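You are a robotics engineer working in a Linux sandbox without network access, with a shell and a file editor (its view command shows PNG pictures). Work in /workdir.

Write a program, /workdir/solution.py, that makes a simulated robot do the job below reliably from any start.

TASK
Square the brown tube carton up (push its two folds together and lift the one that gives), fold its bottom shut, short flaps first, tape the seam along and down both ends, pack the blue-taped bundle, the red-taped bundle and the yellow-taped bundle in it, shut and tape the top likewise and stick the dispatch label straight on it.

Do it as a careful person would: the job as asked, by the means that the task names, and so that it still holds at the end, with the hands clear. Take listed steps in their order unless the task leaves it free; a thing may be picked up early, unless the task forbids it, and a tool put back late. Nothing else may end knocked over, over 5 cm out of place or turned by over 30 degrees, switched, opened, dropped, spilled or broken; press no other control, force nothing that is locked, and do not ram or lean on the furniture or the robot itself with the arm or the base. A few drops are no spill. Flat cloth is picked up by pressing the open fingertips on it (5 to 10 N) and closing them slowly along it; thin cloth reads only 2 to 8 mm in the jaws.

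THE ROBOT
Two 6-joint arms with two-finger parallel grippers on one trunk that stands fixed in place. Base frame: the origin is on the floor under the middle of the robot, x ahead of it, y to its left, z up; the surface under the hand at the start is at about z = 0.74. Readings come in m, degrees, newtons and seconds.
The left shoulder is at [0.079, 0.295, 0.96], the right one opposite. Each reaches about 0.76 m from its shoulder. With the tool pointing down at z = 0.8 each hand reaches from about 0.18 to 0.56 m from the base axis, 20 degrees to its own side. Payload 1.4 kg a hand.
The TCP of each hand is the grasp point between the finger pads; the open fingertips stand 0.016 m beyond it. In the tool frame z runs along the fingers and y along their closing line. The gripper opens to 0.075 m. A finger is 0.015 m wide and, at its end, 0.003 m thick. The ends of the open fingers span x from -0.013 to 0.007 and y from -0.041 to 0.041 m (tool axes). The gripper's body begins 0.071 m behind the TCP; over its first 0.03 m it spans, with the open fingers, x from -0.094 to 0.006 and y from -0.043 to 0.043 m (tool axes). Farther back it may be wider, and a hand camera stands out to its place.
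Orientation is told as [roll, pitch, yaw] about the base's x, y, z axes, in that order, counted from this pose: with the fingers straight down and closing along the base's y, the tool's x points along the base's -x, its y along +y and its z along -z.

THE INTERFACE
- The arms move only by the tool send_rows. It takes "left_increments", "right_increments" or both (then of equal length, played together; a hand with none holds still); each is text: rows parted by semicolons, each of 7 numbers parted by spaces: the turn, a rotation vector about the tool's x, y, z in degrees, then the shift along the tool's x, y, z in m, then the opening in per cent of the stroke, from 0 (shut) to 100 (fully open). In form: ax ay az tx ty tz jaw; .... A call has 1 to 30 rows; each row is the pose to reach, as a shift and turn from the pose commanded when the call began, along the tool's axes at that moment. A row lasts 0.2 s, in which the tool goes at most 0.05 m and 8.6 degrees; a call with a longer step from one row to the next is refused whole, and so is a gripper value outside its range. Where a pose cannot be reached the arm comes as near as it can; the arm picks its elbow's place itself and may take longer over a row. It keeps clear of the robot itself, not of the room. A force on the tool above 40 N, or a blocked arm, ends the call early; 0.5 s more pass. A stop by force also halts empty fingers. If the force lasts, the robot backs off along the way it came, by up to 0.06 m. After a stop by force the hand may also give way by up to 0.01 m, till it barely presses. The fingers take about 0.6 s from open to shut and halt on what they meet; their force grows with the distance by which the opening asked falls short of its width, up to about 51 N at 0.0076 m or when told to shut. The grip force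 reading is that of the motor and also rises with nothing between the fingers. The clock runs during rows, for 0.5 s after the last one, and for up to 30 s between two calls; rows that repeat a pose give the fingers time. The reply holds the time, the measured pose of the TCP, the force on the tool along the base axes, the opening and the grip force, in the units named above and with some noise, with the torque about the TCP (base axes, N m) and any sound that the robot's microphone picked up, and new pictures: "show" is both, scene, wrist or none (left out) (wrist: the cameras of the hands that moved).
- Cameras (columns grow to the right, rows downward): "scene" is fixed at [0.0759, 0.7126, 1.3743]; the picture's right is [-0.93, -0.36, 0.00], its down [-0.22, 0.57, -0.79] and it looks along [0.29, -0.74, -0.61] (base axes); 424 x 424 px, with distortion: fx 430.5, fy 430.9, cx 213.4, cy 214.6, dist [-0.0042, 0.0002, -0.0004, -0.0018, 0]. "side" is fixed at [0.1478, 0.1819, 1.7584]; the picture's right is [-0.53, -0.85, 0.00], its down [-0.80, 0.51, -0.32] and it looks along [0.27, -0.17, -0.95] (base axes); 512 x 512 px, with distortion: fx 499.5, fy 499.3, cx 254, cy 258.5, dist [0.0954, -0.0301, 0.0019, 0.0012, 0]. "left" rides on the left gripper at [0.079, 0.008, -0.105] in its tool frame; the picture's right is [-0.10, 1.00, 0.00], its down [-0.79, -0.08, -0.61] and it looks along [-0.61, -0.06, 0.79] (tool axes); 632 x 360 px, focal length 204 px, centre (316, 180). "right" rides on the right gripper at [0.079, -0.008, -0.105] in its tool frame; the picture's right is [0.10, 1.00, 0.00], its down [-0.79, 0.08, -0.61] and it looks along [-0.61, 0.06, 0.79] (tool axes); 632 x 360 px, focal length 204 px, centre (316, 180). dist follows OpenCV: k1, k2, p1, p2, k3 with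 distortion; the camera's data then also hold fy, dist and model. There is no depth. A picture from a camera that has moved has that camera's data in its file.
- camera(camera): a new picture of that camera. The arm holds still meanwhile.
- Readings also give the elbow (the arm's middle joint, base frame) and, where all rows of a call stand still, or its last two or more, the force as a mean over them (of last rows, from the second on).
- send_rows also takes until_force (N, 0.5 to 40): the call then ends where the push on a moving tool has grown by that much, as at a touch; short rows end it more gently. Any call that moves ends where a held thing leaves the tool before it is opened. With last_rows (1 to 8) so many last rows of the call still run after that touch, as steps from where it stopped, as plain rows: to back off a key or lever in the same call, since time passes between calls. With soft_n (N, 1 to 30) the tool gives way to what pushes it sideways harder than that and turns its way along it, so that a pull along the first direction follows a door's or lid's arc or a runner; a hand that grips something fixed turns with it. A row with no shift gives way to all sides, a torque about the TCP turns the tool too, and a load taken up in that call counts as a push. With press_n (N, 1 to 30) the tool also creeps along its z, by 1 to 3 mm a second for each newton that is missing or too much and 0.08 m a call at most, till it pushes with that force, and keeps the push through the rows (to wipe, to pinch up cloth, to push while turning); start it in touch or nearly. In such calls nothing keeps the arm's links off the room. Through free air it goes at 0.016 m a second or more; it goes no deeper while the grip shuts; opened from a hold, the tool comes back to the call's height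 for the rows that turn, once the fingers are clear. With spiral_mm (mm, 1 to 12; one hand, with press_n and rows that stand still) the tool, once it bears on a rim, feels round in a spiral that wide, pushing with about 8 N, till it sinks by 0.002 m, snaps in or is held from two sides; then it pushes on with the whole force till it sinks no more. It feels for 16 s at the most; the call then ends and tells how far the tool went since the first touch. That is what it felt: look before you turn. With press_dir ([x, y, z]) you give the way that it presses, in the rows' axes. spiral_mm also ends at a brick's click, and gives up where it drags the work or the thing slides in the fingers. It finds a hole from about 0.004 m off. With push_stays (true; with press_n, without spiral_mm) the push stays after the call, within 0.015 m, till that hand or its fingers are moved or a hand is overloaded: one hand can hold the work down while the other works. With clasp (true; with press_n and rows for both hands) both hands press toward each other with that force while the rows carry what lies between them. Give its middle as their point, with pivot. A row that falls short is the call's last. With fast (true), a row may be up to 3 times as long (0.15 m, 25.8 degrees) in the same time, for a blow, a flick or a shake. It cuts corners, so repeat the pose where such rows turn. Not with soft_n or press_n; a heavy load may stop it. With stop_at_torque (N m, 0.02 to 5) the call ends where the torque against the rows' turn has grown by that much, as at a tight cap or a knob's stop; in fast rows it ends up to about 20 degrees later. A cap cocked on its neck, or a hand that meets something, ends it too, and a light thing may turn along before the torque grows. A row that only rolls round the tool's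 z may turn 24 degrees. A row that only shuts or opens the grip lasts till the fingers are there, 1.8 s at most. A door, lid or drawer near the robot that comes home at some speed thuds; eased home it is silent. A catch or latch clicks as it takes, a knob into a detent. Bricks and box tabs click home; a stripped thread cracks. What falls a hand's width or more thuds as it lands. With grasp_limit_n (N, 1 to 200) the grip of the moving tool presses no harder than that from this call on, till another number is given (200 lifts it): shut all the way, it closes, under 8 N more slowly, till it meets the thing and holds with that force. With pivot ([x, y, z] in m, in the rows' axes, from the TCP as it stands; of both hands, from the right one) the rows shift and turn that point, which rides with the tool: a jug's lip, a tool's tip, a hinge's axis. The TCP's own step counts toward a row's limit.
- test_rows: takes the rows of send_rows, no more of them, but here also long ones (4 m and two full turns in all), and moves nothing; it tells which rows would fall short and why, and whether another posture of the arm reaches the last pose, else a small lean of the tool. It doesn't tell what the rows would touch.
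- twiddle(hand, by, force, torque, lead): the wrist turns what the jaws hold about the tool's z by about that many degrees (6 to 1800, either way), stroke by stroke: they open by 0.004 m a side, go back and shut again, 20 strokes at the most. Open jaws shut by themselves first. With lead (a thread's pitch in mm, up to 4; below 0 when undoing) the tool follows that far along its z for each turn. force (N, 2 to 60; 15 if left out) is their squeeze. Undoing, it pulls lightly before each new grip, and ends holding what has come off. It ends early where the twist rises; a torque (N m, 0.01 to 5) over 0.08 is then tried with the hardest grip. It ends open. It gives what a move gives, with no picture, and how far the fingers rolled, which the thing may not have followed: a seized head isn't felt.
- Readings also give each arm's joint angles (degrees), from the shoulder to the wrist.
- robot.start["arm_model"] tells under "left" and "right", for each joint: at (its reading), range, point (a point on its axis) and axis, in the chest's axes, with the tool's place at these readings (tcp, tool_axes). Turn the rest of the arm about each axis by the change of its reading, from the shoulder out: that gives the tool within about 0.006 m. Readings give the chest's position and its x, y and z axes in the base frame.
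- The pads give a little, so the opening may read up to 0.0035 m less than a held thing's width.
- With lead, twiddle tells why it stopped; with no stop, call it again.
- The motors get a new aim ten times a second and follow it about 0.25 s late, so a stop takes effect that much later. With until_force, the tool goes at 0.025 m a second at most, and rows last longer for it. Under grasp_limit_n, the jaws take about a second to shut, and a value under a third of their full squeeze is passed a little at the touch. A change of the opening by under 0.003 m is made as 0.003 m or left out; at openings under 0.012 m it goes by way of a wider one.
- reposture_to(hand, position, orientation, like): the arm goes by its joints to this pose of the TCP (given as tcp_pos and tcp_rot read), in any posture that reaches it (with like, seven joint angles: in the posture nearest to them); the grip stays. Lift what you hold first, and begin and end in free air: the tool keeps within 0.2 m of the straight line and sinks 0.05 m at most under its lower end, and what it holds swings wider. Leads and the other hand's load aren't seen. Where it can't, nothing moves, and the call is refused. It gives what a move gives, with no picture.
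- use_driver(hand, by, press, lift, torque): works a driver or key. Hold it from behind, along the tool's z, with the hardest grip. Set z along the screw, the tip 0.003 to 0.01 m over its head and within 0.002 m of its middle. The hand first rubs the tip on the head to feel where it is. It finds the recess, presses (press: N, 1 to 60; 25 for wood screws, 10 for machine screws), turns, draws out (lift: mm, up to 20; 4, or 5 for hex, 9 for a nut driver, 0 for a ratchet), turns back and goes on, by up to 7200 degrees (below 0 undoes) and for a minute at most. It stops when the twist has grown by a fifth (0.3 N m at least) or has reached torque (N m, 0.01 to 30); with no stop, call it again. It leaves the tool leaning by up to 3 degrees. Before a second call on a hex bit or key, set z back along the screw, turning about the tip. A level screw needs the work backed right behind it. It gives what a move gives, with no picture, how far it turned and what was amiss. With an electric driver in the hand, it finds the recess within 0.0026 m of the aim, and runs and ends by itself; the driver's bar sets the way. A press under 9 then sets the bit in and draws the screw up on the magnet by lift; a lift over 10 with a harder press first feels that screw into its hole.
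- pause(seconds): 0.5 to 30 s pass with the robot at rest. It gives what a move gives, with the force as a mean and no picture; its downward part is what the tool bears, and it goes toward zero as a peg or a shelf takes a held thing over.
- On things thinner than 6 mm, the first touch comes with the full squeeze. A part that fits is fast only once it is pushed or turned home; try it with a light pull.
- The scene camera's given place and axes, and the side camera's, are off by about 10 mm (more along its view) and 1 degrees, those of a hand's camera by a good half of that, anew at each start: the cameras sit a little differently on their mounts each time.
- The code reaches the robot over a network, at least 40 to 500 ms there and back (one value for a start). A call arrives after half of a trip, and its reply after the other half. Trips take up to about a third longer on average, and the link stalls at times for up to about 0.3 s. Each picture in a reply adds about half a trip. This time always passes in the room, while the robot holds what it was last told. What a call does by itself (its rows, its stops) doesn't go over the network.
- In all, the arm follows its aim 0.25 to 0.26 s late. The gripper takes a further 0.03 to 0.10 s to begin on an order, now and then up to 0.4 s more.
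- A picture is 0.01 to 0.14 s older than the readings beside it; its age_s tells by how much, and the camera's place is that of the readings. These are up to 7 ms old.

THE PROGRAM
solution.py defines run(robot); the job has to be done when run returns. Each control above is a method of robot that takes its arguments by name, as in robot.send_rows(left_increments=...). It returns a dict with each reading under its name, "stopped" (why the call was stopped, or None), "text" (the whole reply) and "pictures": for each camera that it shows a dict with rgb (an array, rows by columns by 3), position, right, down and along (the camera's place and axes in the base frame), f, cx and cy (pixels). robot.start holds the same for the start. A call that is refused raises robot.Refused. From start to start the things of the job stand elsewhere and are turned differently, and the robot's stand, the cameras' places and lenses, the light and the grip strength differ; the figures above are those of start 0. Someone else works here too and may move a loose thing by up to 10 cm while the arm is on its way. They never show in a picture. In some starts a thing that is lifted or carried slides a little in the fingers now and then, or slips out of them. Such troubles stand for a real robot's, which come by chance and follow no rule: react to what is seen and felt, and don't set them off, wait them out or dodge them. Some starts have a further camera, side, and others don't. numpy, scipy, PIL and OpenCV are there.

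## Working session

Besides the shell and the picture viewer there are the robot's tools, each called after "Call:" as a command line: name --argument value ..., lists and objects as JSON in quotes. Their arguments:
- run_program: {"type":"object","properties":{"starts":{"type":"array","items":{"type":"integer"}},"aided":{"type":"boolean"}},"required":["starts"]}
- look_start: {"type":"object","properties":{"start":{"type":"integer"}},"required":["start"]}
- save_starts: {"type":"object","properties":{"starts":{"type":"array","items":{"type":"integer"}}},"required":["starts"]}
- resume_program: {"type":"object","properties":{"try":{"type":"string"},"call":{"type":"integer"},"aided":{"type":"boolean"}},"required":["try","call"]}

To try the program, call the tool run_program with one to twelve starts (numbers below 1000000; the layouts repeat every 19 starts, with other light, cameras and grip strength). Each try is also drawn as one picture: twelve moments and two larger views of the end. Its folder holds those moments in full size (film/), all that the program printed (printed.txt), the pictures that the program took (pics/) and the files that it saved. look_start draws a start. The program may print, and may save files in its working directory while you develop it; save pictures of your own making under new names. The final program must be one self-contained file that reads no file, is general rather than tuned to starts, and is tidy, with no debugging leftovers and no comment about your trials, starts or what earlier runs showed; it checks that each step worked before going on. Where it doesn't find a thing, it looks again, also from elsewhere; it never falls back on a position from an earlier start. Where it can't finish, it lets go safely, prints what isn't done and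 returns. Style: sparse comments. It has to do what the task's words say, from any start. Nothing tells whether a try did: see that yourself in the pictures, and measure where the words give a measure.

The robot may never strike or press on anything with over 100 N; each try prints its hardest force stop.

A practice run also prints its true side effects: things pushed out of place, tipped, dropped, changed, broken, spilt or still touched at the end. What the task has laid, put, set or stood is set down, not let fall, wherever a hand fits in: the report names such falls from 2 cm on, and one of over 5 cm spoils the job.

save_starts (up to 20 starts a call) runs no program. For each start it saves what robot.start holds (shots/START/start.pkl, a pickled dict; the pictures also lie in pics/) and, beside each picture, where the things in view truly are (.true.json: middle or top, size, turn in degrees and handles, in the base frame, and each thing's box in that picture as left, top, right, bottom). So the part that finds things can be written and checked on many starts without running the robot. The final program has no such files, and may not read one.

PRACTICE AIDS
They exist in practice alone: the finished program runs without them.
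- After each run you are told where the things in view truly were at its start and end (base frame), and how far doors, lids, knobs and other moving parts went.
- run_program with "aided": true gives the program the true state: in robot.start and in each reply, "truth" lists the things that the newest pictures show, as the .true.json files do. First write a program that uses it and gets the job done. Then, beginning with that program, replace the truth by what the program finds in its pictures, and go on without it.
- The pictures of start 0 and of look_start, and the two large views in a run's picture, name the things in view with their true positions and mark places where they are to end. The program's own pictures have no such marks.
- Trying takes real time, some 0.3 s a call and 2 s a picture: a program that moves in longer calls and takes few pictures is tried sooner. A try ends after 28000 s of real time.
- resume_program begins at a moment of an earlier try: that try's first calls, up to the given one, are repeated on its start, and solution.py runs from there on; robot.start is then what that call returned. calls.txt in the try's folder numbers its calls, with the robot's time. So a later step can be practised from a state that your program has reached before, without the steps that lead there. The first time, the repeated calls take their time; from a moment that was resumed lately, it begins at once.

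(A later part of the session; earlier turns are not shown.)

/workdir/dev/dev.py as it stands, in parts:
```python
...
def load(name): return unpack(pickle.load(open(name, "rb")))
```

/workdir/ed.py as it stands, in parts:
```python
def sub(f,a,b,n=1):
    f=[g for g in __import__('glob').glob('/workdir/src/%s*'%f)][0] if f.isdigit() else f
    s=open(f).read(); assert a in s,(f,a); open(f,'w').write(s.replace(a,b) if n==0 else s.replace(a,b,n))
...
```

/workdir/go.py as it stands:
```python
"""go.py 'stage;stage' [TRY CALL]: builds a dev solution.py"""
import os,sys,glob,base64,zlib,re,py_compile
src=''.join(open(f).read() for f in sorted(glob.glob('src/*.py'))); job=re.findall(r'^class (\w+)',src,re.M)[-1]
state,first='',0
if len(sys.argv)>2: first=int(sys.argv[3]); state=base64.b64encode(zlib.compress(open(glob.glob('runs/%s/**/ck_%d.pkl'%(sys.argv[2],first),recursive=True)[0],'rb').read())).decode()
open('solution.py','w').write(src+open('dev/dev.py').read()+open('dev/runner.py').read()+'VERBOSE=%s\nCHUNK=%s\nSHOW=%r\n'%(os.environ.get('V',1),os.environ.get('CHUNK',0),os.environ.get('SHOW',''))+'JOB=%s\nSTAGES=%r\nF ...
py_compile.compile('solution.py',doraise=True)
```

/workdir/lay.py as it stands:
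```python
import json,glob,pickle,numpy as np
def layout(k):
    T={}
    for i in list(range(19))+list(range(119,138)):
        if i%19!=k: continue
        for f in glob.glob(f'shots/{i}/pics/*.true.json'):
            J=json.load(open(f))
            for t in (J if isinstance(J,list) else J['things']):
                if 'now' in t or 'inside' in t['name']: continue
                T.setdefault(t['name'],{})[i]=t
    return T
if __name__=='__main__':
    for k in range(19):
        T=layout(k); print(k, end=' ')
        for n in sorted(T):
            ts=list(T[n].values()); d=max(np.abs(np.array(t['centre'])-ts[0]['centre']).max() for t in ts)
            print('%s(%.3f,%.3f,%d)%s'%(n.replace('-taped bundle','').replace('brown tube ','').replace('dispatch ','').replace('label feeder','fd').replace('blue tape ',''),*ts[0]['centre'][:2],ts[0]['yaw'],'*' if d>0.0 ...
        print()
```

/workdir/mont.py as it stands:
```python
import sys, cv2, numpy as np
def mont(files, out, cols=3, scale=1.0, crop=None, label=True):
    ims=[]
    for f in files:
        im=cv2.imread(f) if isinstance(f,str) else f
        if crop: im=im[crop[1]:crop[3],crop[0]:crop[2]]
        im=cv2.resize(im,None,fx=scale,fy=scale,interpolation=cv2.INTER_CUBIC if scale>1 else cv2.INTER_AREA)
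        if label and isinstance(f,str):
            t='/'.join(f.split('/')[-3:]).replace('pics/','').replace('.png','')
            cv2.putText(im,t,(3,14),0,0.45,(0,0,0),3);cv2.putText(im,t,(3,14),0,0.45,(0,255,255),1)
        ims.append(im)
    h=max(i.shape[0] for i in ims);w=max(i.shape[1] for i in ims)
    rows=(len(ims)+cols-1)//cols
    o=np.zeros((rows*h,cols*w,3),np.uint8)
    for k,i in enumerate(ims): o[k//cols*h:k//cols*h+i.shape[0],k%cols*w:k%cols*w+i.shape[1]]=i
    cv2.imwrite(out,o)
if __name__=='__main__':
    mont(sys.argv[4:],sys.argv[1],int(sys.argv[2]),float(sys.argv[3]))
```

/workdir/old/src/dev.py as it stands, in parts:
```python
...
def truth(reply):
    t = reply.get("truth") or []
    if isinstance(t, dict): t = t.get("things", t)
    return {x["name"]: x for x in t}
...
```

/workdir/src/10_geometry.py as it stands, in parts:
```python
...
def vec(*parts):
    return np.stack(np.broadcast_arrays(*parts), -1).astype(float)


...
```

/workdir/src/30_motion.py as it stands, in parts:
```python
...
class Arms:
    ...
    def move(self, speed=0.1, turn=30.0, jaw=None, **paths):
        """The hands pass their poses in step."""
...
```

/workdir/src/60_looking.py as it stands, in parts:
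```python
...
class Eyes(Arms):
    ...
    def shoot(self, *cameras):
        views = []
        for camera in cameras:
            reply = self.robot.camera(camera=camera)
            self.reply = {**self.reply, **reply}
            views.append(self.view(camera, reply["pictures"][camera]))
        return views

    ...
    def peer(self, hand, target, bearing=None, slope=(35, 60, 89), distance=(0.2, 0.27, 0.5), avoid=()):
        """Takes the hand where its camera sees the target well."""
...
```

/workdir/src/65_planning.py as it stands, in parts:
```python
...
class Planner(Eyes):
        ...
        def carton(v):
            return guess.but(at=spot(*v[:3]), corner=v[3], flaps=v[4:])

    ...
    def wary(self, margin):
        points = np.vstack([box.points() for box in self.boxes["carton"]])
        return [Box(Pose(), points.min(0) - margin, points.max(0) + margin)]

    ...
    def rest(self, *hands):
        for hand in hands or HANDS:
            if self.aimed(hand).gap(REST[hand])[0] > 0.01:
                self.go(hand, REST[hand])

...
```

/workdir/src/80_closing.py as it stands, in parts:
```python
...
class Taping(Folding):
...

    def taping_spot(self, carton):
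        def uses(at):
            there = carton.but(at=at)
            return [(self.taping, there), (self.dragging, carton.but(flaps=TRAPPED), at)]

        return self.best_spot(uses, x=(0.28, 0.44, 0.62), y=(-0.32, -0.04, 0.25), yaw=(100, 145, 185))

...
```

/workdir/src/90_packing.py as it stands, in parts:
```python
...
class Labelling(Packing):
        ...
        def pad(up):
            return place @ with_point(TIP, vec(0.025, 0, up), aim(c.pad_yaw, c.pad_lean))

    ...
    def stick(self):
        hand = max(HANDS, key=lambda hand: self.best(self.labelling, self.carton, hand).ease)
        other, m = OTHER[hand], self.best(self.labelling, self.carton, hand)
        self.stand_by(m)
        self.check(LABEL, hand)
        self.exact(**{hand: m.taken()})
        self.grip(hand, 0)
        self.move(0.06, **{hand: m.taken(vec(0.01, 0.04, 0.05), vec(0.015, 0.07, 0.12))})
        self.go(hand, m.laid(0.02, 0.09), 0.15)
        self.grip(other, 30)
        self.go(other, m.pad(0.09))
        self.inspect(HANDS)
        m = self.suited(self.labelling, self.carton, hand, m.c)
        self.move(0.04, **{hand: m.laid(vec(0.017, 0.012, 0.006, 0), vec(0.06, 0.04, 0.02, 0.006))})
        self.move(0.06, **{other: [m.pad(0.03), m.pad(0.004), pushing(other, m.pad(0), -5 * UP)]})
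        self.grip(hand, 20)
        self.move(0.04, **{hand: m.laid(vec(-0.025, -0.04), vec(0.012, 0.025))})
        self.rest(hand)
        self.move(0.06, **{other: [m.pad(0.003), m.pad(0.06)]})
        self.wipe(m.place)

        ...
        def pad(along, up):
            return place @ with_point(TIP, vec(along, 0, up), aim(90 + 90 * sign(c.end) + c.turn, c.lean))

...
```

View /workdir/runs/102_start5/film.png

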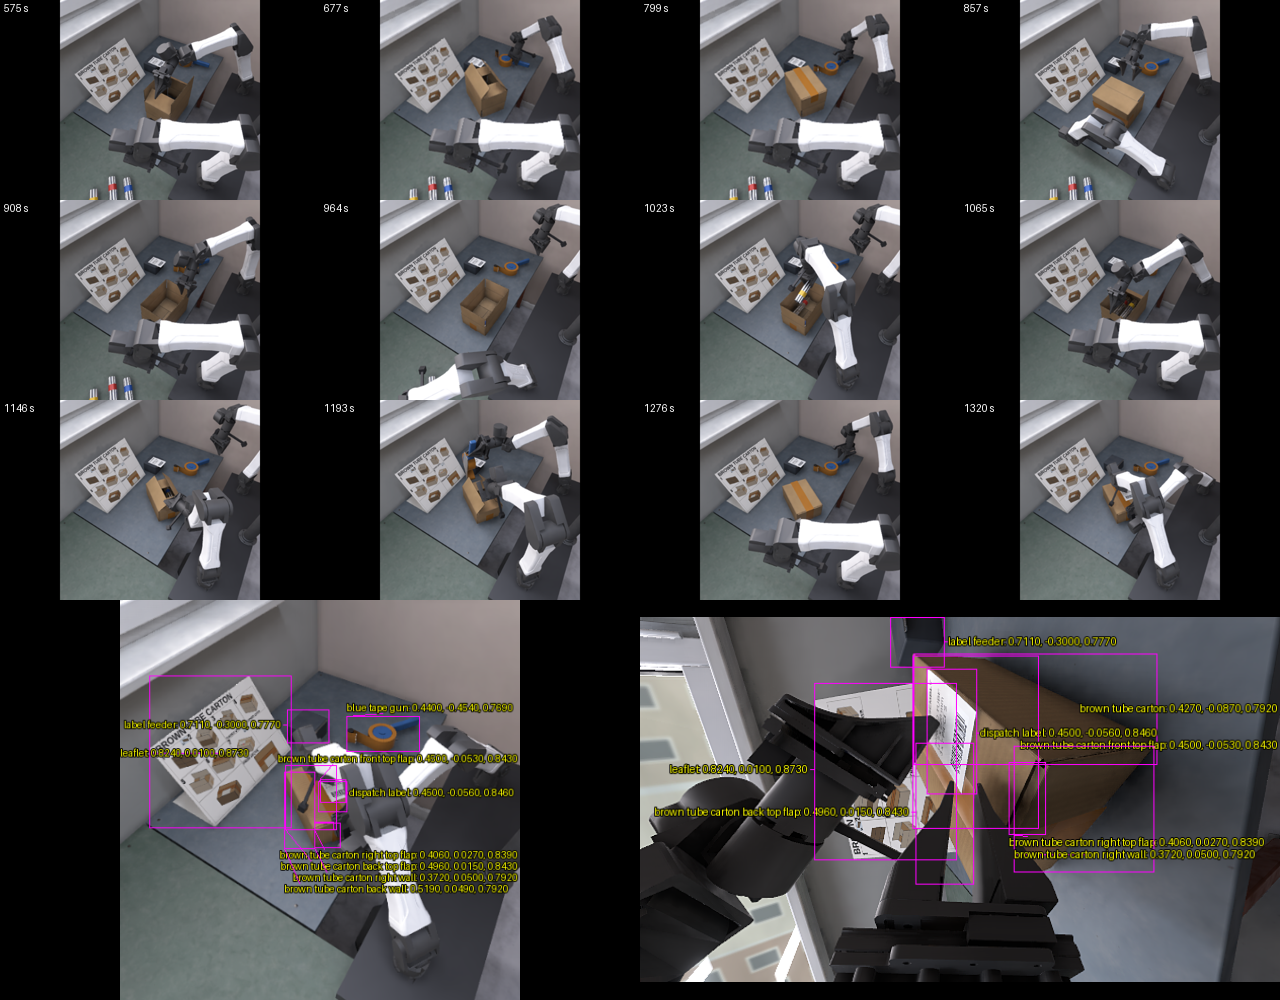

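```bash
cd /workdir && cat dry.py t3.py; cat dev/dev.py; python3 lay.py | head -30; python3 -c "
import pickle
t=pickle.load(open('runs/102_start5/truth.pkl','rb'))
for k,v in t.items(): print(k, {a:b for a,b in v.items() if a!='name' and a!='box'})
" | cut -c1-220
```

```text
"""offline: plans only, truth layouts"""
from lib import *
from lay import layout
GUNS={0:(0.343,-0.448,5),3:(0.784,-0.093,53),10:(0.343,-0.498,5),11:(0.777,-0.068,50),12:(0.343,-0.598,5),14:(0.343,-0.478,5),15:(0.493,-0.498,5),16:(0.493,-0.498,5),17:(0.393,-0.498,5)}
def world(k,cls):
    job=cls(Fake(start_of(k))); T={n:list(v.values())[0] for n,v in layout(k).items()}
    g=T.get('blue tape gun'); g=(*g['centre'][:2],g['yaw']) if g else GUNS[k]; job.note(GUN,g); F=spot(g[0],g[1],g[2]-5)
    for b in BUNDLES: t=T[b.name.replace(' ','-taped ')]; job.note(b,(*t['centre'][:2],t['yaw']+90))
    t=T['dispatch label']; job.note(LABEL,(*t['centre'][:2],t['yaw']+90))
    t=T.get('leaflet'); L=spot(*t['centre'][:2],t['yaw']+90) if t and t['centre'][0]>0.3 else F.along(0.32,0.5); L=L.along(-0.096); job.note(LEAFLET,(*L.p[:2],L.yaw))
    job.table=Box(F,(-0.21,-0.23,-1),(0.42,0.82,1)); job.boxes['walls']=[Box(F,(0.4,-2,-1),(1,2,1)),Box(F,(-2,-2,-1),(2,-0.21,1))]
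    cells=PLAN+UP*TABLE; m=np.uint8((job.table.distance(cells)<0.005)|(Box(F,(-0.6,0.82,-1),(0.42,1.4,1)).distance(cells)<0.005)&(PLAN[...,0]>0.19))
    job.footing=CELL*(cv2.distanceTransform(m,cv2.DIST_L2,3)-cv2.distanceTransform(1-m,cv2.DIST_L2,3))
    t=T['brown tube carton']; job.place(Lying(spot(*t['centre'][:2],t['yaw']),2)); return job
def cs(c): return ' '.join('%s=%.3g'%(k,v) for k,v in vars(c).items() if k!='ease')
def sp(P): return '(%.2f %.2f %.0f)'%(*P.p[:2],P.yaw)
def parked(job,out):
    for b in sorted(BUNDLES,key=lambda b:-norm(job.at[b.name].p-job.carton.at.p)):
        m=job.best(job.taking,job.at[b.name],b); goal=job.parking_place(b,m.grip)
        if goal: job.note(b,(*goal.p[:2],goal.yaw)); out.append('%s %.0f l%.0f>%s'%(b.name[0],m.ease,m.c.lean,sp(goal)))
        else: out.append('%s stays %s'%(b.name[0],[int(np.min(x)) for x in job.parking(job.at[b.name],b,m.grip)]))
def why(job,method,*given,c=None,below=15):
    """names the low scores of a plan"""
    c=c or job.best(method,*given).c; found=[]; n=[0]; cls=type(job)
    def add(name,s):
        s=np.ravel(s)
        if s.min()<below: found.append('%d:%s@%d=%.0f'%(n[0],name,s.argmin(),s.min()))
    def ball(s,b,first=0):
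        d=b.distance(s.centres[...,first:-3,:])-s.radii[first:-3]; return first+d.reshape(-1,d.shape[-1]).min(0).argmin()
    def ease(*st,beside=None,touch=(),avoid=(),without=()):
        n[0]+=1
        for o in (*st[1:],beside):
            if o: add('apart',st[0].apart(o))
        for s in st:
            h=s.hand[0].upper(); q=s.q-job.offset[s.hand]; lim=np.minimum(q-LOW,HIGH-q)
            add(h+'q%d'%(1+lim.reshape(-1,6).min(0).argmin()),5+3*lim.min(-1)); add(h+'reach',4+1500*s.reach)
            for name,g in job.boxes.items():
                if name not in ('carton',*without):
                    for i,b in enumerate(g): add('%s.%d-%s%d'%(h,ball(s,b),name.split()[0],i),s.gap(b))
            for i,b in enumerate(avoid): add('%s.%d-avoid%d'%(h,ball(s,b),i),s.gap(b))
            for i,b in enumerate((TABLE_TOP,*touch)): add('%s.%d-%s'%(h,ball(s,b,FINGERS),'touch%d'%(i-1) if i else 'table'),s.gap(b,FINGERS))
        return cls.ease(job,*st,beside=beside,touch=touch,avoid=avoid,without=without)
    def room(box,without=()):
        n[0]+=1; keep=job.boxes
        for name,g in keep.items():
            if name not in ('carton',*without): job.boxes={name:g}; add('room-'+name.split()[0],cls.room(job,box))
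        job.boxes=keep; return cls.room(job,box,without)
    def support(box): add('support',15+cls.support(job,box)); return cls.support(job,box)
    job.ease,job.room,job.support=ease,room,support
    try: m=method(*given,c)
    finally: del job.ease,job.room,job.support
    return '%s %.0f [%s] %s'%(method.__name__,np.min(m.ease),cs(c),' '.join(found))
from dry import *
from multiprocessing import Pool
def one(k):
    t=time.time(); job=world(k,Labelling); out=[]; parked(job,out); c=job.carton; out=[]; home=job.at[GUN.name]
    def show(name,at,e,uses):
        out.append('%s %s %.0f'%(name,sp(at),e))
        if e<LOWEST: out.extend('\n    '+w for w in [why(job,*x) for x in uses] if float(w.split()[1])<LOWEST); out.append('\n ')
    squ=lambda at:[(job.cracking,c.but(at=at)),(job.squaring,c.but(at=at)),(job.grasping,c.but(at=at,corner=88),'right')]
    if min(job.best(job.cracking,c).ease,job.best(job.squaring,c).ease)<12:
        goal,e=job.best_spot(lambda at:squ(at)+[(job.sliding,c,at)],x=(0.25,c.at.p[0],0.6),y=(-0.25,c.at.p[1],0.35),yaw=(c.at.yaw-50,c.at.yaw,c.at.yaw+50)); show('sq',goal,e,squ(goal)+[(job.sliding,c,goal)]); c=c.but(at=goal)
    c=c.but(corner=88)
    for sealed in (False,True):
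        job.place(c); more=[job.packing]*sealed
        at,e=job.folding_spot(c,'right',*more); u=Carton(at,sealed=sealed); show('fold',at,e,job.folding_uses(u)+[(job.standing,c,'right',at)]+[(m,u) for m in more])
        job.place(u); at,e=job.taping_spot(u); v=u.but(at=at,flaps=FOLDED); show('tape',at,e,[(job.taping,v),(job.dragging,u.but(flaps=TRAPPED),at)])
        job.place(v); g=job.at[GUN.name]
        if job.best(job.wielding,g).ease<8:
            goal,e=job.best_spot(lambda goal:[(job.turning,g,goal),(job.wielding,goal)],x=(0.22,g.p[0],0.7),y=(-0.65,g.p[1],0),yaw=(20,65,150)); show('gun',goal,e,[(job.turning,g,goal),(job.wielding,goal)]); job.note(GUN,(*goal.p[:2],goal.yaw))
        v=v.but(flaps=SHUT); job.place(v)
        if not sealed:
            ly=lambda at:Lying(at.turned(rz(180)).along(y=0.2),90,OPEN,True); uses=lambda at:[(job.toppling,v.but(at=at)),(job.grasping,ly(at),'right'),(job.shifting,v,at)]
            at,e=job.best_spot(uses,x=(0.3,0.43,0.6),y=(-0.32,-0.13,0.1),yaw=(140,178,215)); show('topple',at,e,uses(at)); c=ly(at)
    hand=max(HANDS,key=lambda h:job.best(job.labelling,v,h).ease); show('label '+hand,v.at,job.best(job.labelling,v,hand).ease,[(job.labelling,v,hand)])
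    show('back',home,job.best(job.turning,job.at[GUN.name],home).ease,[(job.turning,job.at[GUN.name],home)])
    return '%d '%k+' '.join(out)+' %.0fs'%(time.time()-t)
LOWEST=10
if __name__=='__main__':
    for s in Pool(2).imap(one,[int(a) for a in sys.argv[1:]] or range(19)): print(s,flush=True)


# ======================= development aids
import pickle, time, sys, zlib, base64
np.set_printoptions(precision=3, suppress=True, linewidth=200)
TRUTH = {}
STD = ("time_s", "left_", "right_", "chest ", "left joints allow", "right joints allow", "stops so far", "taken")
class Spy:
    def __init__(self, robot, n=0):
        self.r = robot; self.start = robot.start; self.Refused = robot.Refused; self.n = n; self.t = 0; self.eat(robot.start)
    def eat(self, r):
        t = r.get("truth") or []
        if isinstance(t, dict): t = t.get("things", t)
        for x in t: TRUTH[x["name"]] = dict(x, n=self.n)
        self.t = r.get("time_s", self.t)
    def __getattr__(self, name):
        f = getattr(self.r, name)
        def g(**kw):
            self.n += 1
            try: r = f(**kw)
            except self.Refused as e: log("   <%d %s> REFUSED %s" % (self.n, name, e)); raise
            self.eat(r)
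            extra = [l for l in r["text"].split("\n") if l and not l.startswith(STD)]
            if extra: log("   <%d %s> %s" % (self.n, name, " | ".join(extra)[:130]))
            return r
        return g
def log(*a):
    with open("log.txt", "a") as f: print(*a, file=f)
def show(P):
    return "(%.4f %.4f %.4f|%.1f)" % (*P.p, P.yaw)
def state_of(job):
    return {k: v for k, v in job.__dict__.items() if k not in ("robot", "reply", "first_views", "views")}
def plain(views):
    return [{k: v for k, v in view.__dict__.items() if k not in ("rgb", "tints", "front")} for view in views]
def pack(o):
    if isinstance(o, (Pose, Box)) or type(o).__name__ in ("Carton", "Lying"): return ("@", type(o).__name__, pack(o.__dict__))
    if isinstance(o, dict): return {k: pack(v) for k, v in o.items()}
    if isinstance(o, list): return [pack(v) for v in o]
    return o
def unpack(o):
    if isinstance(o, tuple) and len(o) == 3 and isinstance(o[0], str) and o[0] == "@":
        x = object.__new__(globals()[o[1]]); x.__dict__.update(unpack(o[2])); return x
    if isinstance(o, dict): return {k: unpack(v) for k, v in o.items()}
    if isinstance(o, list): return [unpack(v) for v in o]
    return o
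def save(name, o): pickle.dump(pack(o), open(name, "wb"))
def load(name): return unpack(pickle.load(open(name, "rb")))
0 blue(0.341,0.131,-95) carton(0.345,-0.054,-101) label(0.518,-0.234,-88) fd(0.543,-0.233,-88) leaflet(0.652,0.084,-92) red(0.407,0.256,-101) yellow(0.415,0.342,91) 
1 gun(0.393,-0.548,5) blue(0.366,0.041,-94) carton(0.331,-0.141,-77) label(0.587,-0.348,-93) fd(0.613,-0.349,-93) red(0.408,0.126,-92) yellow(0.420,0.266,133) 
2 ball bearing(0.045,0.450,-180) gun(0.393,-0.598,5) blue(0.552,-0.115,7) carton(0.389,-0.238,-90) label(0.560,-0.427,-106) fd(0.585,-0.434,-106) red(0.377,0.029,-84) yellow(0.332,0.158,-116) 
3 blue(0.378,0.347,-43) carton(0.482,0.205,-42) label(0.759,0.217,-45) leaflet(0.601,0.538,-47) red(0.323,0.437,-38) yellow(0.235,0.526,-31) 
4 gun(0.443,-0.398,5) blue(0.445,0.186,-94) carton(0.343,-0.011,-71) label(0.705,-0.185,-101) red(0.477,0.265,-89) yellow(0.498,0.382,109) 
5 gun(0.493,-0.498,5) blue(0.435,0.068,86) carton(0.460,-0.090,-90) label(0.685,-0.300,-90) leaflet(0.000,0.799,0) red(0.426,0.141,-94) yellow(0.574,0.281,-51) 
6 gun(0.393,-0.548,5) blue(0.542,-0.088,177) carton(0.383,-0.091,-94) label(0.641,-0.356,-113) fd(0.665,-0.366,-113) red(0.422,0.100,-81) yellow(0.454,0.200,86) 
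7 gun(0.493,-0.498,5) blue(0.547,0.083,-86) carton(0.505,-0.138,-95) label(0.714,-0.306,-117) nylon parts holder(0.072,0.542,180) red(0.535,0.157,-92) slotted rotor(0.072,0.614,0) yellow(0.539,0.310,20) 
8 gun(0.343,-0.398,5) blue(0.514,0.013,179) carton(0.302,0.017,-69) label(0.572,-0.189,-111) leaflet(0.674,0.110,-90) red(0.318,0.242,-58) yellow(0.358,0.366,-95) 
9 gun(0.343,-0.598,5) blue(0.388,-0.020,-97) carton(0.253,-0.202,-90) label(0.524,-0.435,-92) fd(0.550,-0.436,-92) leaflet(0.648,-0.123,-91) red(0.380,0.065,-90) yellow(0.444,0.207,140) 
10 blue(0.360,0.103,-88) carton(0.321,-0.119,-99) label(0.517,-0.321,-99) fd(0.542,-0.325,-99) leaflet(0.610,-0.017,-92) red(0.380,0.165,-90) yellow(0.323,0.317,-22) 
11 blue(0.343,0.336,-46) carton(0.424,0.156,-45) label(0.732,0.166,-45) leaflet(0.611,0.483,-45) red(0.293,0.385,-45) yellow(0.220,0.469,139) 
12 blue(0.517,-0.104,-2) carton(0.259,-0.168,-91) label(0.500,-0.422,-91) fd(0.526,-0.422,-91) leaflet(0.664,-0.102,-92) red(0.270,0.018,76) yellow(0.457,0.207,-115) 
13 gun(0.343,-0.598,5) blue(0.354,0.005,-93) carton(0.278,-0.198,-98) label(0.520,-0.439,-74) fd(0.545,-0.432,-74) leaflet(0.650,-0.122,-94) red(0.380,0.065,-90) yellow(0.433,0.158,-77) 
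14 blue(0.398,0.022,-91) carton(0.292,-0.147,-76) label(0.584,-0.354,-87) fd(0.610,-0.352,-87) leaflet(0.651,0.032,-90) red(0.347,0.113,-91) yellow(0.364,0.231,-56) 
15 ball bearing(0.145,0.550,180) blue(0.570,0.088,103) carton(0.432,-0.115,-73) label(0.679,-0.331,-97) red(0.530,0.165,-90) yellow(0.440,0.263,-94) 
16 ball bearing(0.145,0.430,180)* blue(0.507,0.038,95) carton(0.417,-0.134,-90) label(0.654,-0.363,-109) red(0.532,0.106,-89) yellow(0.550,0.195,77) 
17 blue(0.376,0.097,-97) carton(0.360,-0.090,-90) label(0.585,-0.300,-90) red(0.348,0.184,96) yellow(0.426,0.324,135) 
18 gun(0.343,-0.548,5) blue(0.498,0.016,1) carton(0.362,-0.190,-74) label(0.605,-0.357,-72) fd(0.630,-0.349,-72) red(0.367,0.262,-99) yellow(0.265,0.121,-70) 
brown tube carton {'centre': [0.427, -0.087, 0.792], 'size': [0.24, 0.101, 0.004], 'yaw': 146.0, 'tilt': 90, 'foot_top_z': [0.742, 0.843], 'n': 711}
blue-taped bundle {'centre': [0.442, -0.063, 0.765], 'size': [0.038, 0.22, 0.035], 'yaw': -126.0, 'tilt': 0, 'foot_top_z': [0.747, 0.783], 'n': 688}
brown tube carton inside {'top': [0.466, -0.041, 0.748], 'size': [0.228, 0.148], 'yaw': 142.0, 'n': 627}
red-taped bundle {'centre': [0.498, 0.018, 0.765], 'size': [0.038, 0.22, 0.035], 'yaw': -125.0, 'tilt': 0, 'foot_top_z': [0.747, 0.783], 'n': 688}
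yellow-taped bundle {'centre': [0.473, -0.025, 0.765], 'size': [0.038, 0.22, 0.035], 'yaw': 56.0, 'tilt': 0, 'foot_top_z': [0.747, 0.783], 'n': 688}
dispatch label {'centre': [0.45, -0.056, 0.846], 'size': [0.076, 0.114, 0.0], 'yaw': -124.0, 'tilt': 0, 'foot_top_z': [0.845, 0.847], 'n': 711}
blue tape gun {'centre': [0.44, -0.454, 0.769], 'size': [0.307, 0.125, 0.058], 'yaw': 56.0, 'tilt': 0, 'foot_top_z': [0.74, 0.798], 'handles': [[0.403, -0.542, 0.769]], 'n': 711}
ball bearing {'centre': [0.145, 0.55, 0.744], 'size': [0.028, 0.028, 0.008], 'yaw': 180.0, 'tilt': 0, 'foot_top_z': [0.74, 0.748], 'n': 599}
nylon parts holder {'centre': [0.072, 0.542, 0.756], 'size': [0.048, 0.192, 0.033], 'yaw': 180.0, 'tilt': 0, 'foot_top_z': [0.74, 0.773], 'n': 599}
slotted rotor {'centre': [0.072, 0.614, 0.785], 'size': [0.04, 0.04, 0.076], 'yaw': 0.0, 'tilt': 0, 'foot_top_z': [0.747, 0.823], 'n': 467}
label feeder {'centre': [0.711, -0.3, 0.777], 'size': [0.12, 0.118, 0.075], 'yaw': -90.0, 'tilt': 0, 'foot_top_z': [0.74, 0.815], 'n': 711}
brown tube carton front top flap {'centre': [0.45, -0.053, 0.843], 'handles': [[0.468, -0.027, 0.843]], 'moves': 'turns', 'axis': [-0.82, 0.57, 0.0], 'pivot': [0.427, -0.087, 0.843], 'now': 90.2, 'shut_open': [90.0, 0.0]
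brown tube carton right top flap {'centre': [0.406, 0.027, 0.839], 'handles': [[0.433, 0.009, 0.839]], 'moves': 'turns', 'axis': [0.56, 0.83, 0.0], 'pivot': [0.372, 0.05, 0.839], 'now': 89.9, 'shut_open': [90.0, 0.0], 'n
brown tube carton right wall {'centre': [0.372, 0.05, 0.792], 'moves': 'turns', 'axis': [0.0, 0.0, -1.0], 'pivot': [0.329, -0.018, 0.792], 'now': 89.7, 'shut_open': [90.0, 0.0], 'n': 711}
brown tube carton front bottom flap {'centre': [0.372, 0.038, 0.742], 'handles': [[0.402, -0.003, 0.742]], 'moves': 'turns', 'axis': [-0.05, -1.0, 0.0], 'pivot': [0.331, 0.04, 0.742], 'now': 90.0, 'shut_open': [90.0, 0.0
brown tube carton right bottom flap {'centre': [0.406, 0.027, 0.745], 'handles': [[0.418, -0.013, 0.745]], 'moves': 'turns', 'axis': [-0.56, -0.83, 0.0], 'pivot': [0.372, 0.05, 0.746], 'now': 89.7, 'shut_open': [90.0, 0.
brown tube carton back wall {'centre': [0.519, 0.049, 0.792], 'moves': 'turns', 'axis': [0.0, 0.0, -1.0], 'pivot': [0.419, 0.115, 0.792], 'now': 90.3, 'shut_open': [90.0, 0.0], 'n': 711}
brown tube carton back bottom flap {'centre': [0.496, 0.015, 0.742], 'handles': [[0.445, 0.01, 0.742]], 'moves': 'turns', 'axis': [-0.82, 0.57, 0.0], 'pivot': [0.519, 0.049, 0.742], 'now': 90.0, 'shut_open': [90.0, 0.0],
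brown tube carton back top flap {'centre': [0.496, 0.015, 0.843], 'handles': [[0.478, -0.012, 0.843]], 'moves': 'turns', 'axis': [0.82, -0.57, 0.0], 'pivot': [0.519, 0.048, 0.843], 'now': 90.1, 'shut_open': [90.0, 0.0], 
brown tube carton left bottom flap {'centre': [0.54, -0.065, 0.745], 'handles': [[0.527, -0.026, 0.745]], 'moves': 'turns', 'axis': [0.56, 0.83, 0.0], 'pivot': [0.573, -0.088, 0.746], 'now': 89.7, 'shut_open': [90.0, 0.0
brown tube carton left wall {'centre': [0.573, -0.088, 0.792], 'moves': 'turns', 'axis': [0.0, 0.0, -1.0], 'pivot': [0.617, -0.021, 0.792], 'now': 89.7, 'shut_open': [90.0, 0.0], 'n': 711}
brown tube carton left top flap {'centre': [0.54, -0.065, 0.839], 'handles': [[0.513, -0.047, 0.839]], 'moves': 'turns', 'axis': [-0.56, -0.83, 0.0], 'pivot': [0.573, -0.088, 0.839], 'now': 89.9, 'shut_open': [90.0, 0.0]
leaflet {'centre': [0.824, 0.01, 0.873], 'size': [0.42, 0.193, 0.265], 'yaw': -90.0, 'tilt': 0, 'foot_top_z': [0.74, 1.005], 'n': 711}
fibre vane {'centre': [0.072, 0.462, 0.755], 'size': [0.01, 0.004, 0.023], 'yaw': 0.0, 'tilt': 0, 'foot_top_z': [0.744, 0.767], 'n': 546}
ear defenders {'centre': [0.32, 1.05, 0.891], 'size': [0.126, 0.191, 0.082], 'yaw': -100.0, 'tilt': 0, 'foot_top_z': [0.85, 0.932], 'handles': [[0.409, 1.034, 0.867]], 'n': 565}
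```

View /workdir/v/layouts.png

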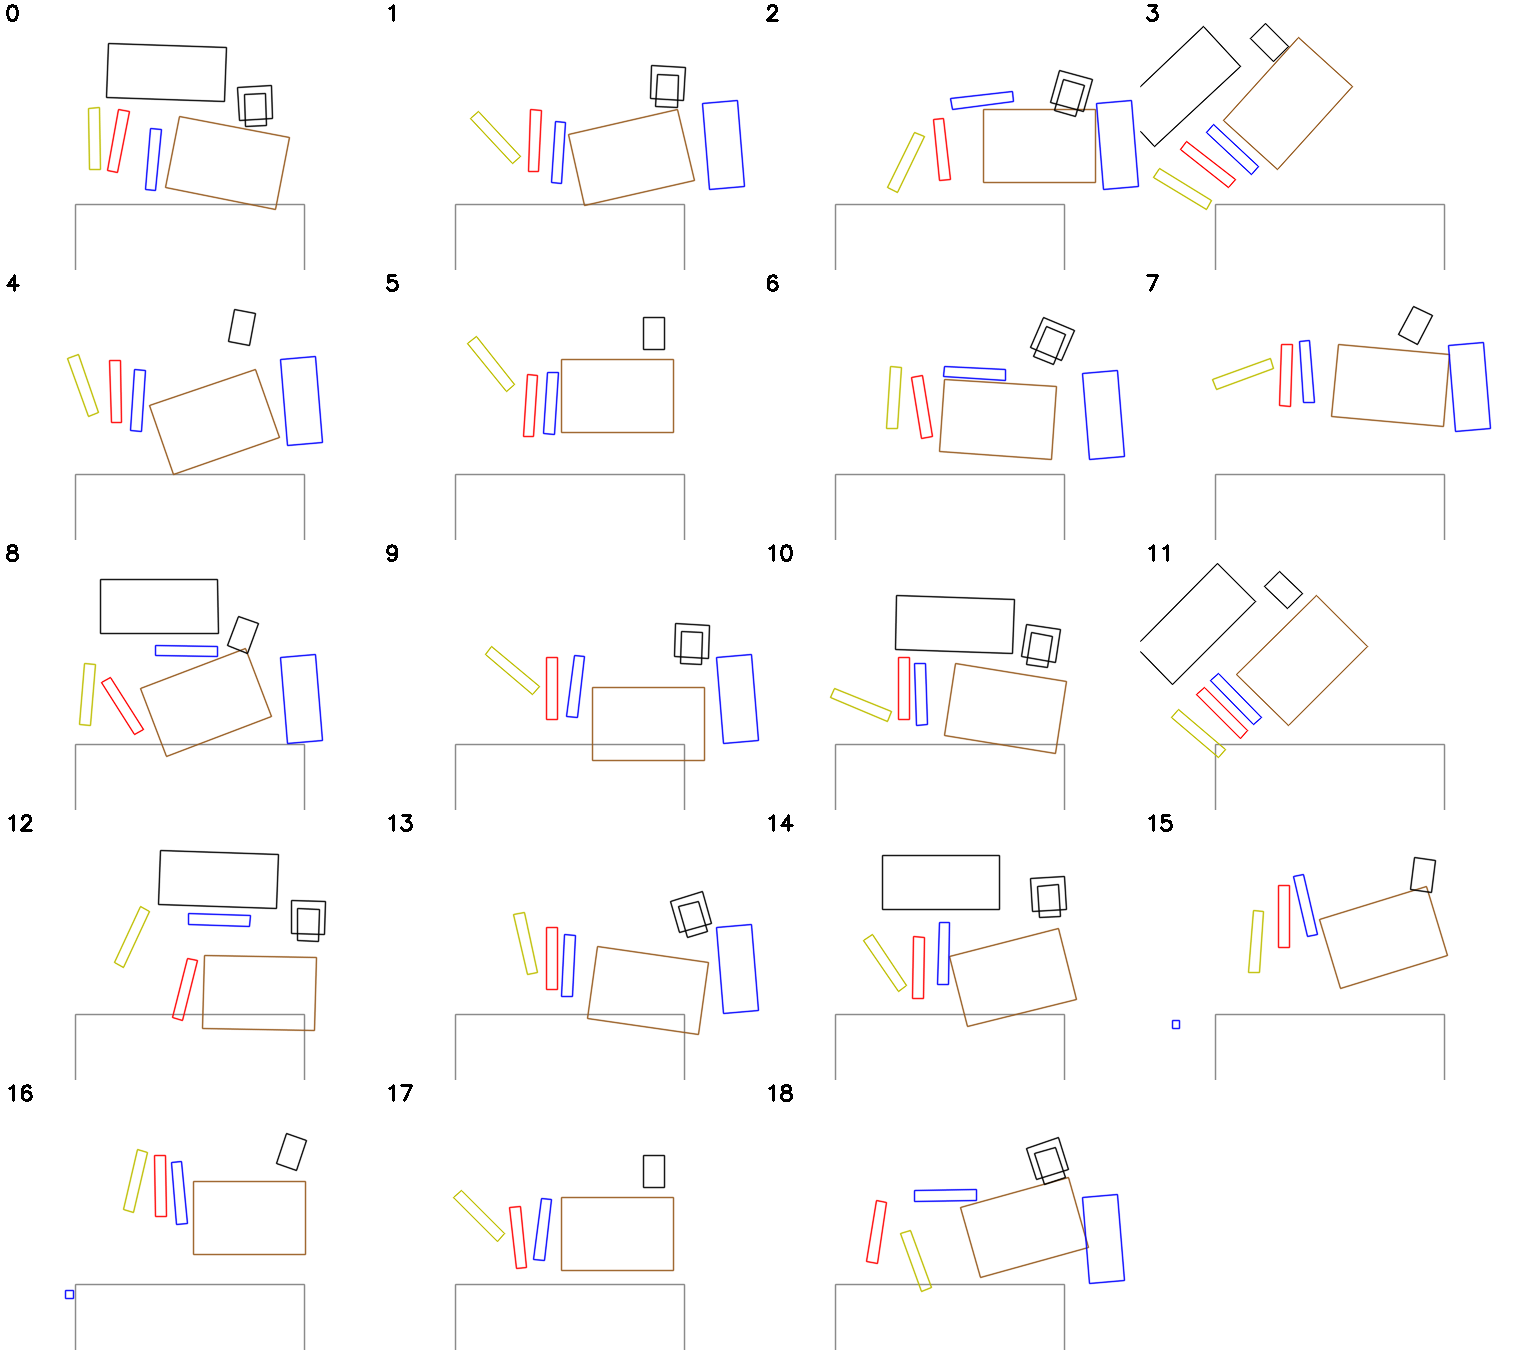

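```bash
cd /workdir && ls shots/3/pics shots/11/pics && python3 mont.py v/m.png 4 0.8 $(ls shots/3/pics/*.png shots/11/pics/*.png | grep -v "left\|right") shots/3/pics/*right.png shots/11/pics/*right.png
```

```text
shots/11/pics:
000_left.json
000_left.png
000_left.true.json
000_right.json
000_right.png
000_right.true.json
000_scene.json
000_scene.png
000_scene.true.json
000_side.json
000_side.png
000_side.true.json

shots/3/pics:
000_left.json
000_left.png
000_left.true.json
000_right.json
000_right.png
000_right.true.json
000_scene.json
000_scene.png
000_scene.true.json
000_side.json
000_side.png
000_side.true.json
```

View /workdir/v/m.png

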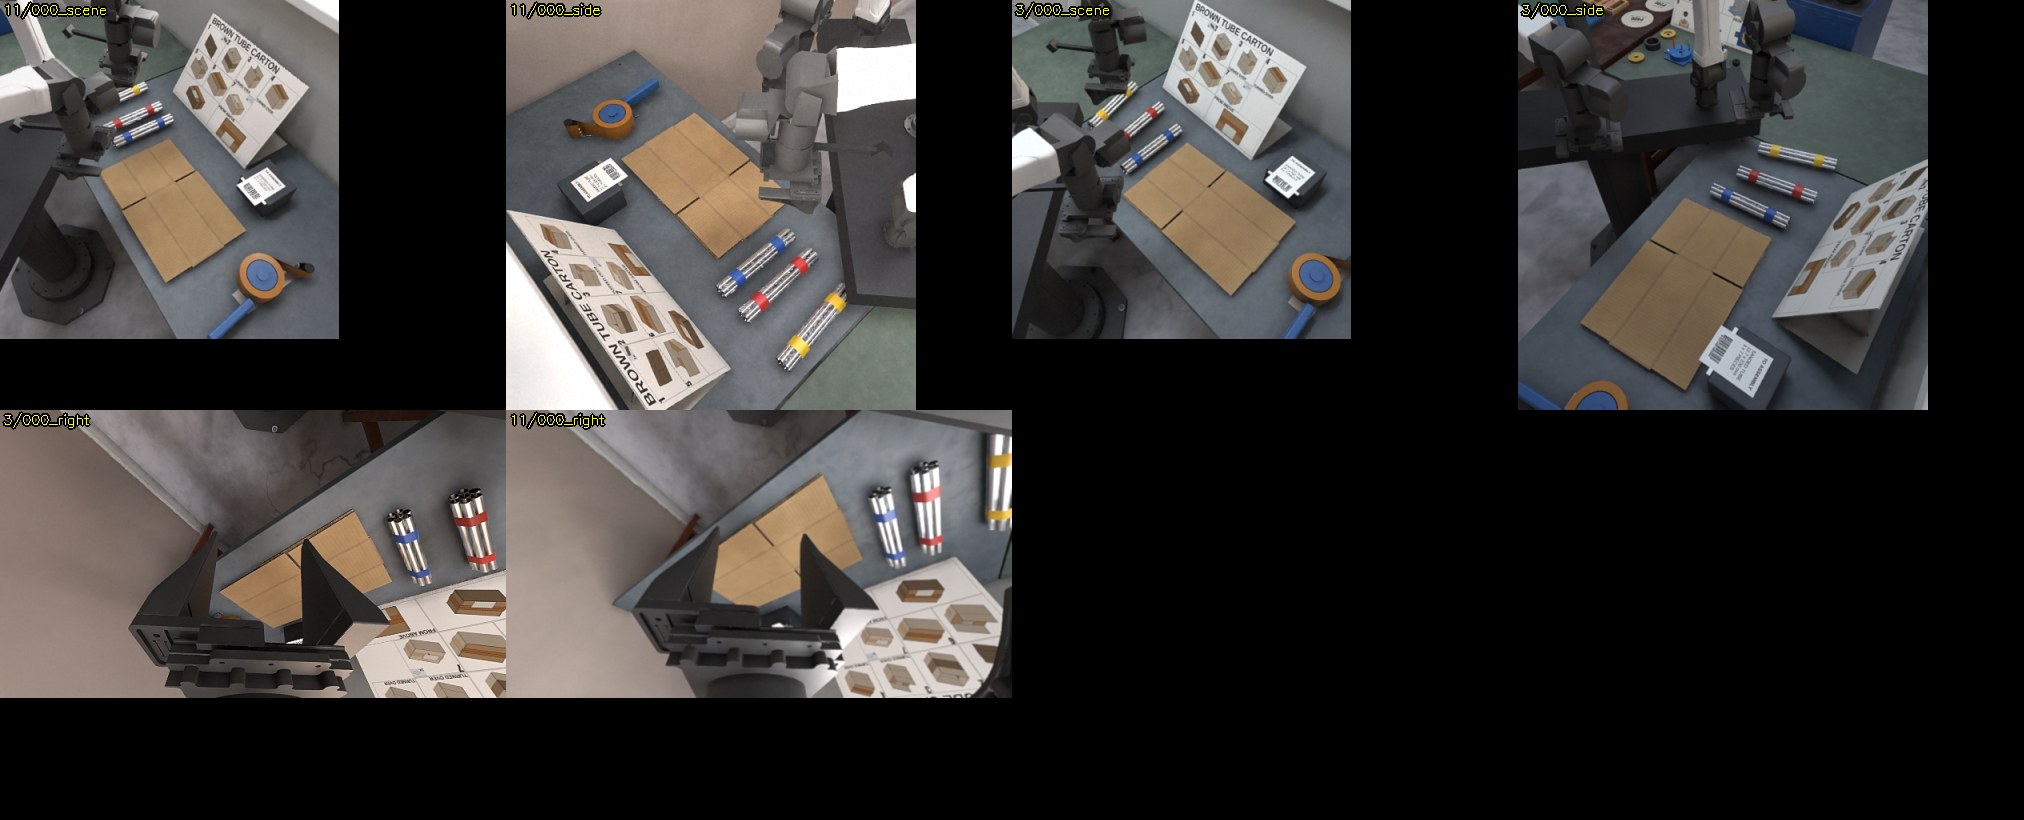

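```bash
cd /workdir && cat ed.py && python3 - <<'E'
from ed import *
sub('90','''        self.rest(hand)
        self.move(0.06, **{other: [m.pad(0.003), m.pad(0.06)]})
''','''        self.move(0.06, **{other: [m.pad(0.003), m.pad(0.09)]})
        self.rest(other, hand)
''')
sub('80','''    def taping_spot(self''','''    def end_views(self):
        views = self.shoot(*self.fixed)
        for k, hand in ((0, "left"), (2, "right")):
            wall = self.carton.wall(k)
            facing = wall.yaw + 180
            if self.peer(hand, wall @ vec(0, 0, -0.02), (facing - 65, facing, facing + 65, 12), (10, 40, 62, 8), (0.15, 0.22, 0.45), self.wary(0.03)):
                views += self.shoot(hand)
        return views

    def taping_spot(self''')
E
python3 go.py 'save("v_ends.pkl", plain(job.end_views()));stick;finish' 102_start5 691
```

```text
def sub(f,a,b,n=1):
    f=[g for g in __import__('glob').glob('/workdir/src/%s*'%f)][0] if f.isdigit() else f
    s=open(f).read(); assert a in s,(f,a); open(f,'w').write(s.replace(a,b) if n==0 else s.replace(a,b,n))
def cut(f,a,b,new):
    f=[g for g in __import__('glob').glob('/workdir/src/%s*'%f)][0] if f.isdigit() else f
    s=open(f).read(); i=s.index(a); j=s.index(b,i+1) if b else len(s); open(f,'w').write(s[:i]+new+s[j:])
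```

Call:
resume_program --try "102_start5" --call 691 --aided true

```text
start 5: the program ran to its end; ended at 1388 s after 59 calls; force stops 0; side effects: none; picture: runs/103_start5/film.png
truly, at the start (base frame, m): brown tube carton middle [0.46, -0.09, 0.742], turned -90.0 degrees; blue-taped bundle middle [0.435, 0.068, 0.758], turned 86.0 degrees; brown tube carton inside top [0.415, -0.09, 0.823], turned -90.0 degrees; red-taped bundle middle [0.426, 0.141, 0.758], turned -94.0 degrees; yellow-taped bundle middle [0.574, 0.281, 0.758], turned -51.0 degrees; dispatch label middle [0.685, -0.3, 0.815], turned -90.0 degrees; brown tube carton front bottom flap middle [0.369, -0.09, 0.742], turned to 0.0 degrees (shut 90.0, open 0.0); brown tube carton left bottom flap middle [0.373, -0.05, 0.748], turned to 0.0 degrees (shut 90.0, open 0.0); brown tube carton back bottom flap middle [0.369, -0.25, 0.751], turned to 0.0 degrees (shut 90.0, open 0.0); brown tube carton left wall middle [0.46, -0.05, 0.748], turned to 2.0 degrees (shut 90.0, open 0.0); brown tube carton back wall middle [0.46, -0.25, 0.751], turned to 178.0 degrees (shut 90.0, open 0.0); brown tube carton front top flap middle [0.551, -0.09, 0.742], turned to 0.0 degrees (shut 90.0, open 0.0); brown tube carton left top flap middle [0.547, -0.05, 0.748], turned to 0.0 degrees (shut 90.0, open 0.0); brown tube carton back top flap middle [0.551, -0.25, 0.751], turned to 0.0 degrees (shut 90.0, open 0.0); leaflet middle [0.0, 0.799, 0.873], turned 0.0 degrees
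truly, at the end (base frame, m): brown tube carton middle [0.41, -0.077, 0.792], turned 142.0 degrees; dispatch label middle [0.435, -0.048, 0.845], turned -127.0 degrees; blue tape gun middle [0.491, -0.492, 0.769], turned 5.0 degrees; brown tube carton right wall middle [0.363, 0.062, 0.792], turned to 89.7 degrees (shut 90.0, open 0.0); brown tube carton right top flap middle [0.395, 0.037, 0.839], turned to 89.9 degrees (shut 90.0, open 0.0); brown tube carton front top flap middle [0.435, -0.045, 0.843], turned to 90.2 degrees (shut 90.0, open 0.0); brown tube carton left top flap middle [0.524, -0.062, 0.839], turned to 89.9 degrees (shut 90.0, open 0.0)
truly, parts that move: brown tube carton front bottom flap turns from 90 (shut) to 0 (open) degrees: 0 at the start, 0 to 90.2 on the way, 90 at the end; brown tube carton left bottom flap turns from 90 (shut) to 0 (open) degrees: 0 at the start, 0 to 89.9 on the way, 89.7 at the end; brown tube carton back bottom flap turns from 90 (shut) to 0 (open) degrees: 0 at the start, 0 to 90.2 on the way, 90 at the end; brown tube carton left wall turns from 90 (shut) to 0 (open) degrees: 2 at the start, 2 to 89.7 on the way, 89.7 at the end; brown tube carton back wall turns from 90 (shut) to 0 (open) degrees: 178 at the start, 90.3 to 178 on the way, 90.3 at the end; brown tube carton front top flap turns from 90 (shut) to 0 (open) degrees: 0 at the start, 0 to 90.2 on the way, 90.2 at the end; brown tube carton left top flap turns from 90 (shut) to 0 (open) degrees: 0 at the start, 0 to 101.5 on the way, 89.9 at the end; brown tube carton back top flap turns from 90 (shut) to 0 (open) degrees: 0 at the start, -5.3 to 90.3 on the way, 90.1 at the end
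```

```bash
cd /workdir && ./lg 103_start5 | tail -32 | cut -c1-150; ls runs/103_start5/pics | grep png | head -30; cat lib.py | head -40
```

```text
 716     R[418 -30 862.2] f[-1.2  0.7 -0.9] w0.0 rb90 lab(452 -57 852 -124)
 717     L[474 -70 846.6] f[ 0.6 -1.6 -6.5] w22.1 
 718     R[417 -30 860.6] f[-0.5  0.9 -0.4] w14.9 lab(451 -57 848 -124)
 719     R[381 -5 872.5] f[ 0.3  0.2 -0.5] w14.9 
 720     L[476 -70 935.4] f[-0.7  1.4  1.6] w22.1 
 722 WIPE (0.455 -0.057 -35.3)  t=1342
 722   plan wiping 61 [turn=-0.349 end=-0.305 lean=33.2] 0.0s
 722   plan wiping 68 [turn=0.959 end=-0.664 lean=22.9] 0.0s
 722   plan wiping 68 [turn=0.959 end=-0.664 lean=22.9] 0.0s
 723     R[274 -402 986.7] f[ 0. -0. -1.] w22.1 
 725     R[471 -67 853.5] f[ 0.8 -0.2 -2.4] w19.1 
 726     R[417 -31 860.1] f[-0.7  0.6  1.2] w19.1 car(424 -85 792 145) lab(447 -55 845 -125)
 727     R[470 -70 853.6] f[ 0.7  0.2 -2. ] w52.1 
 728     R[417 -31 859.4] f[-0.7  0.2  1.7] w52.1 car(410 -77 792 142) lab(435 -48 845 -127)
 729     R[471 -69 916.3] f[-0.2 -0.1  0.3] w52.1 
 732   inspect True C(0.460 -0.016 141.5) c91 f[90 91 90 93] share [0.75] n 424 true(0.410 -0.077 0.792 142.0)
 732 == finish
 733 TURN_GUN (0.493 -0.498 5.0)  t=1366
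 733   plan turning 67 [along=-0.062 lean=10] 0.1s
 737   check tape gun True (0.441 -0.455 55.7) true(0.440 -0.454 0.769 56.0)
 738     R[422 -512 757.4] f[-0.2  0.  -0.1] w52.1 bea(145 550 744 180) hol(72 542 756 180)
 739     R[422 -513 746.8] f[-0.2 -0.  -0. ] w52.1 
 740     R[421 -512 746.0] f[-0.  0. -0.] w21.8 
 741     R[423 -512 775.3] f[-0.4  0.1  1. ] w21.8 gun(441 -453 797 55)
 742     R[438 -519 772.8] f[-0.   0.1 -1. ] w21.8 gun(491 -492 795 5)
 742 LAY_GUN (0.493 -0.498 5.0) (-0.062 -0.017 180.0)  t=1379
 743     R[437 -521 755.4] f[ 0.1  0.1 -2. ] w21.8 gun(491 -492 778 5)
 744     R[436 -520 745.9] f[0.1 0.3 0. ] w21.8 gun(491 -492 769 5)
 745     R[436 -520 746.4] f[ 0.1  0.4 -0.2] w52.8 
 746     R[438 -520 807.1] f[-0.2  0.1  1.4] w52.8 
 749   check tape gun True (0.493 -0.498 4.3) true(0.491 -0.492 0.769 5.0)
 750 END t=1388 cpu=3
759_side.png
760_scene.png
761_side.png
763_left.png
766_right.png
770_right.png
771_scene.png
772_side.png
780_left.png
781_right.png
782_scene.png
783_side.png
798_right.png
799_scene.png
800_side.png
803_right.png
804_scene.png
805_side.png
815_right.png
816_scene.png
817_side.png
import glob as _g
for _f in sorted(_g.glob('/workdir/src/*.py'))+['/workdir/dev/dev.py']: exec(compile(open(_f).read(),_f,'exec'))
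class Fake:
    class Refused(Exception): pass
    def __init__(self,start): self.start=start
def start_of(n): return pickle.load(open('/workdir/shots/%d/start.pkl'%n,'rb'))
def draw(v,shapes,name='',dim=True):
    im=np.uint8(np.clip(v.rgb[...,::-1],0,255)).copy()
    if dim:
        m=cv2.resize(np.uint8(v.front<3),None,fx=4,fy=4,interpolation=cv2.INTER_NEAREST)[:im.shape[0],:im.shape[1]]
        im[:m.shape[0],:m.shape[1]][(m-cv2.erode(m,np.ones((3,3),np.uint8)))>0]=(255,0,255)
    for col,sol in shapes:
        s=outline(v,sol)
        if len(s):
            for p in v.project(between(np.vstack(sol),s)): cv2.circle(im,tuple(np.round(p).astype(int)),1,(0,255,0),-1)
    cv2.putText(im,name,(5,15),0,0.5,(0,255,255)); return im
def sheet(ims,cols,out='/workdir/v/m.png',scale=1):
    H=max(i.shape[0] for i in ims); W=max(i.shape[1] for i in ims); ims=[np.pad(i,((0,H-i.shape[0]),(0,W-i.shape[1]),(0,0))) for i in ims]
    ims+=[ims[0]*0]*(-len(ims)%cols); cv2.imwrite(out,cv2.resize(np.vstack([np.hstack(ims[i:i+cols]) for i in range(0,len(ims),cols)]),None,fx=scale,fy=scale,interpolation=cv2.INTER_AREA))
```

```bash
cd /workdir && P=runs/103_start5/pics; python3 mont.py v/m.png 2 1.3 $P/763_left.png $P/766_right.png $P/798_right.png $P/800_side.png
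```

```text
(no output)
```

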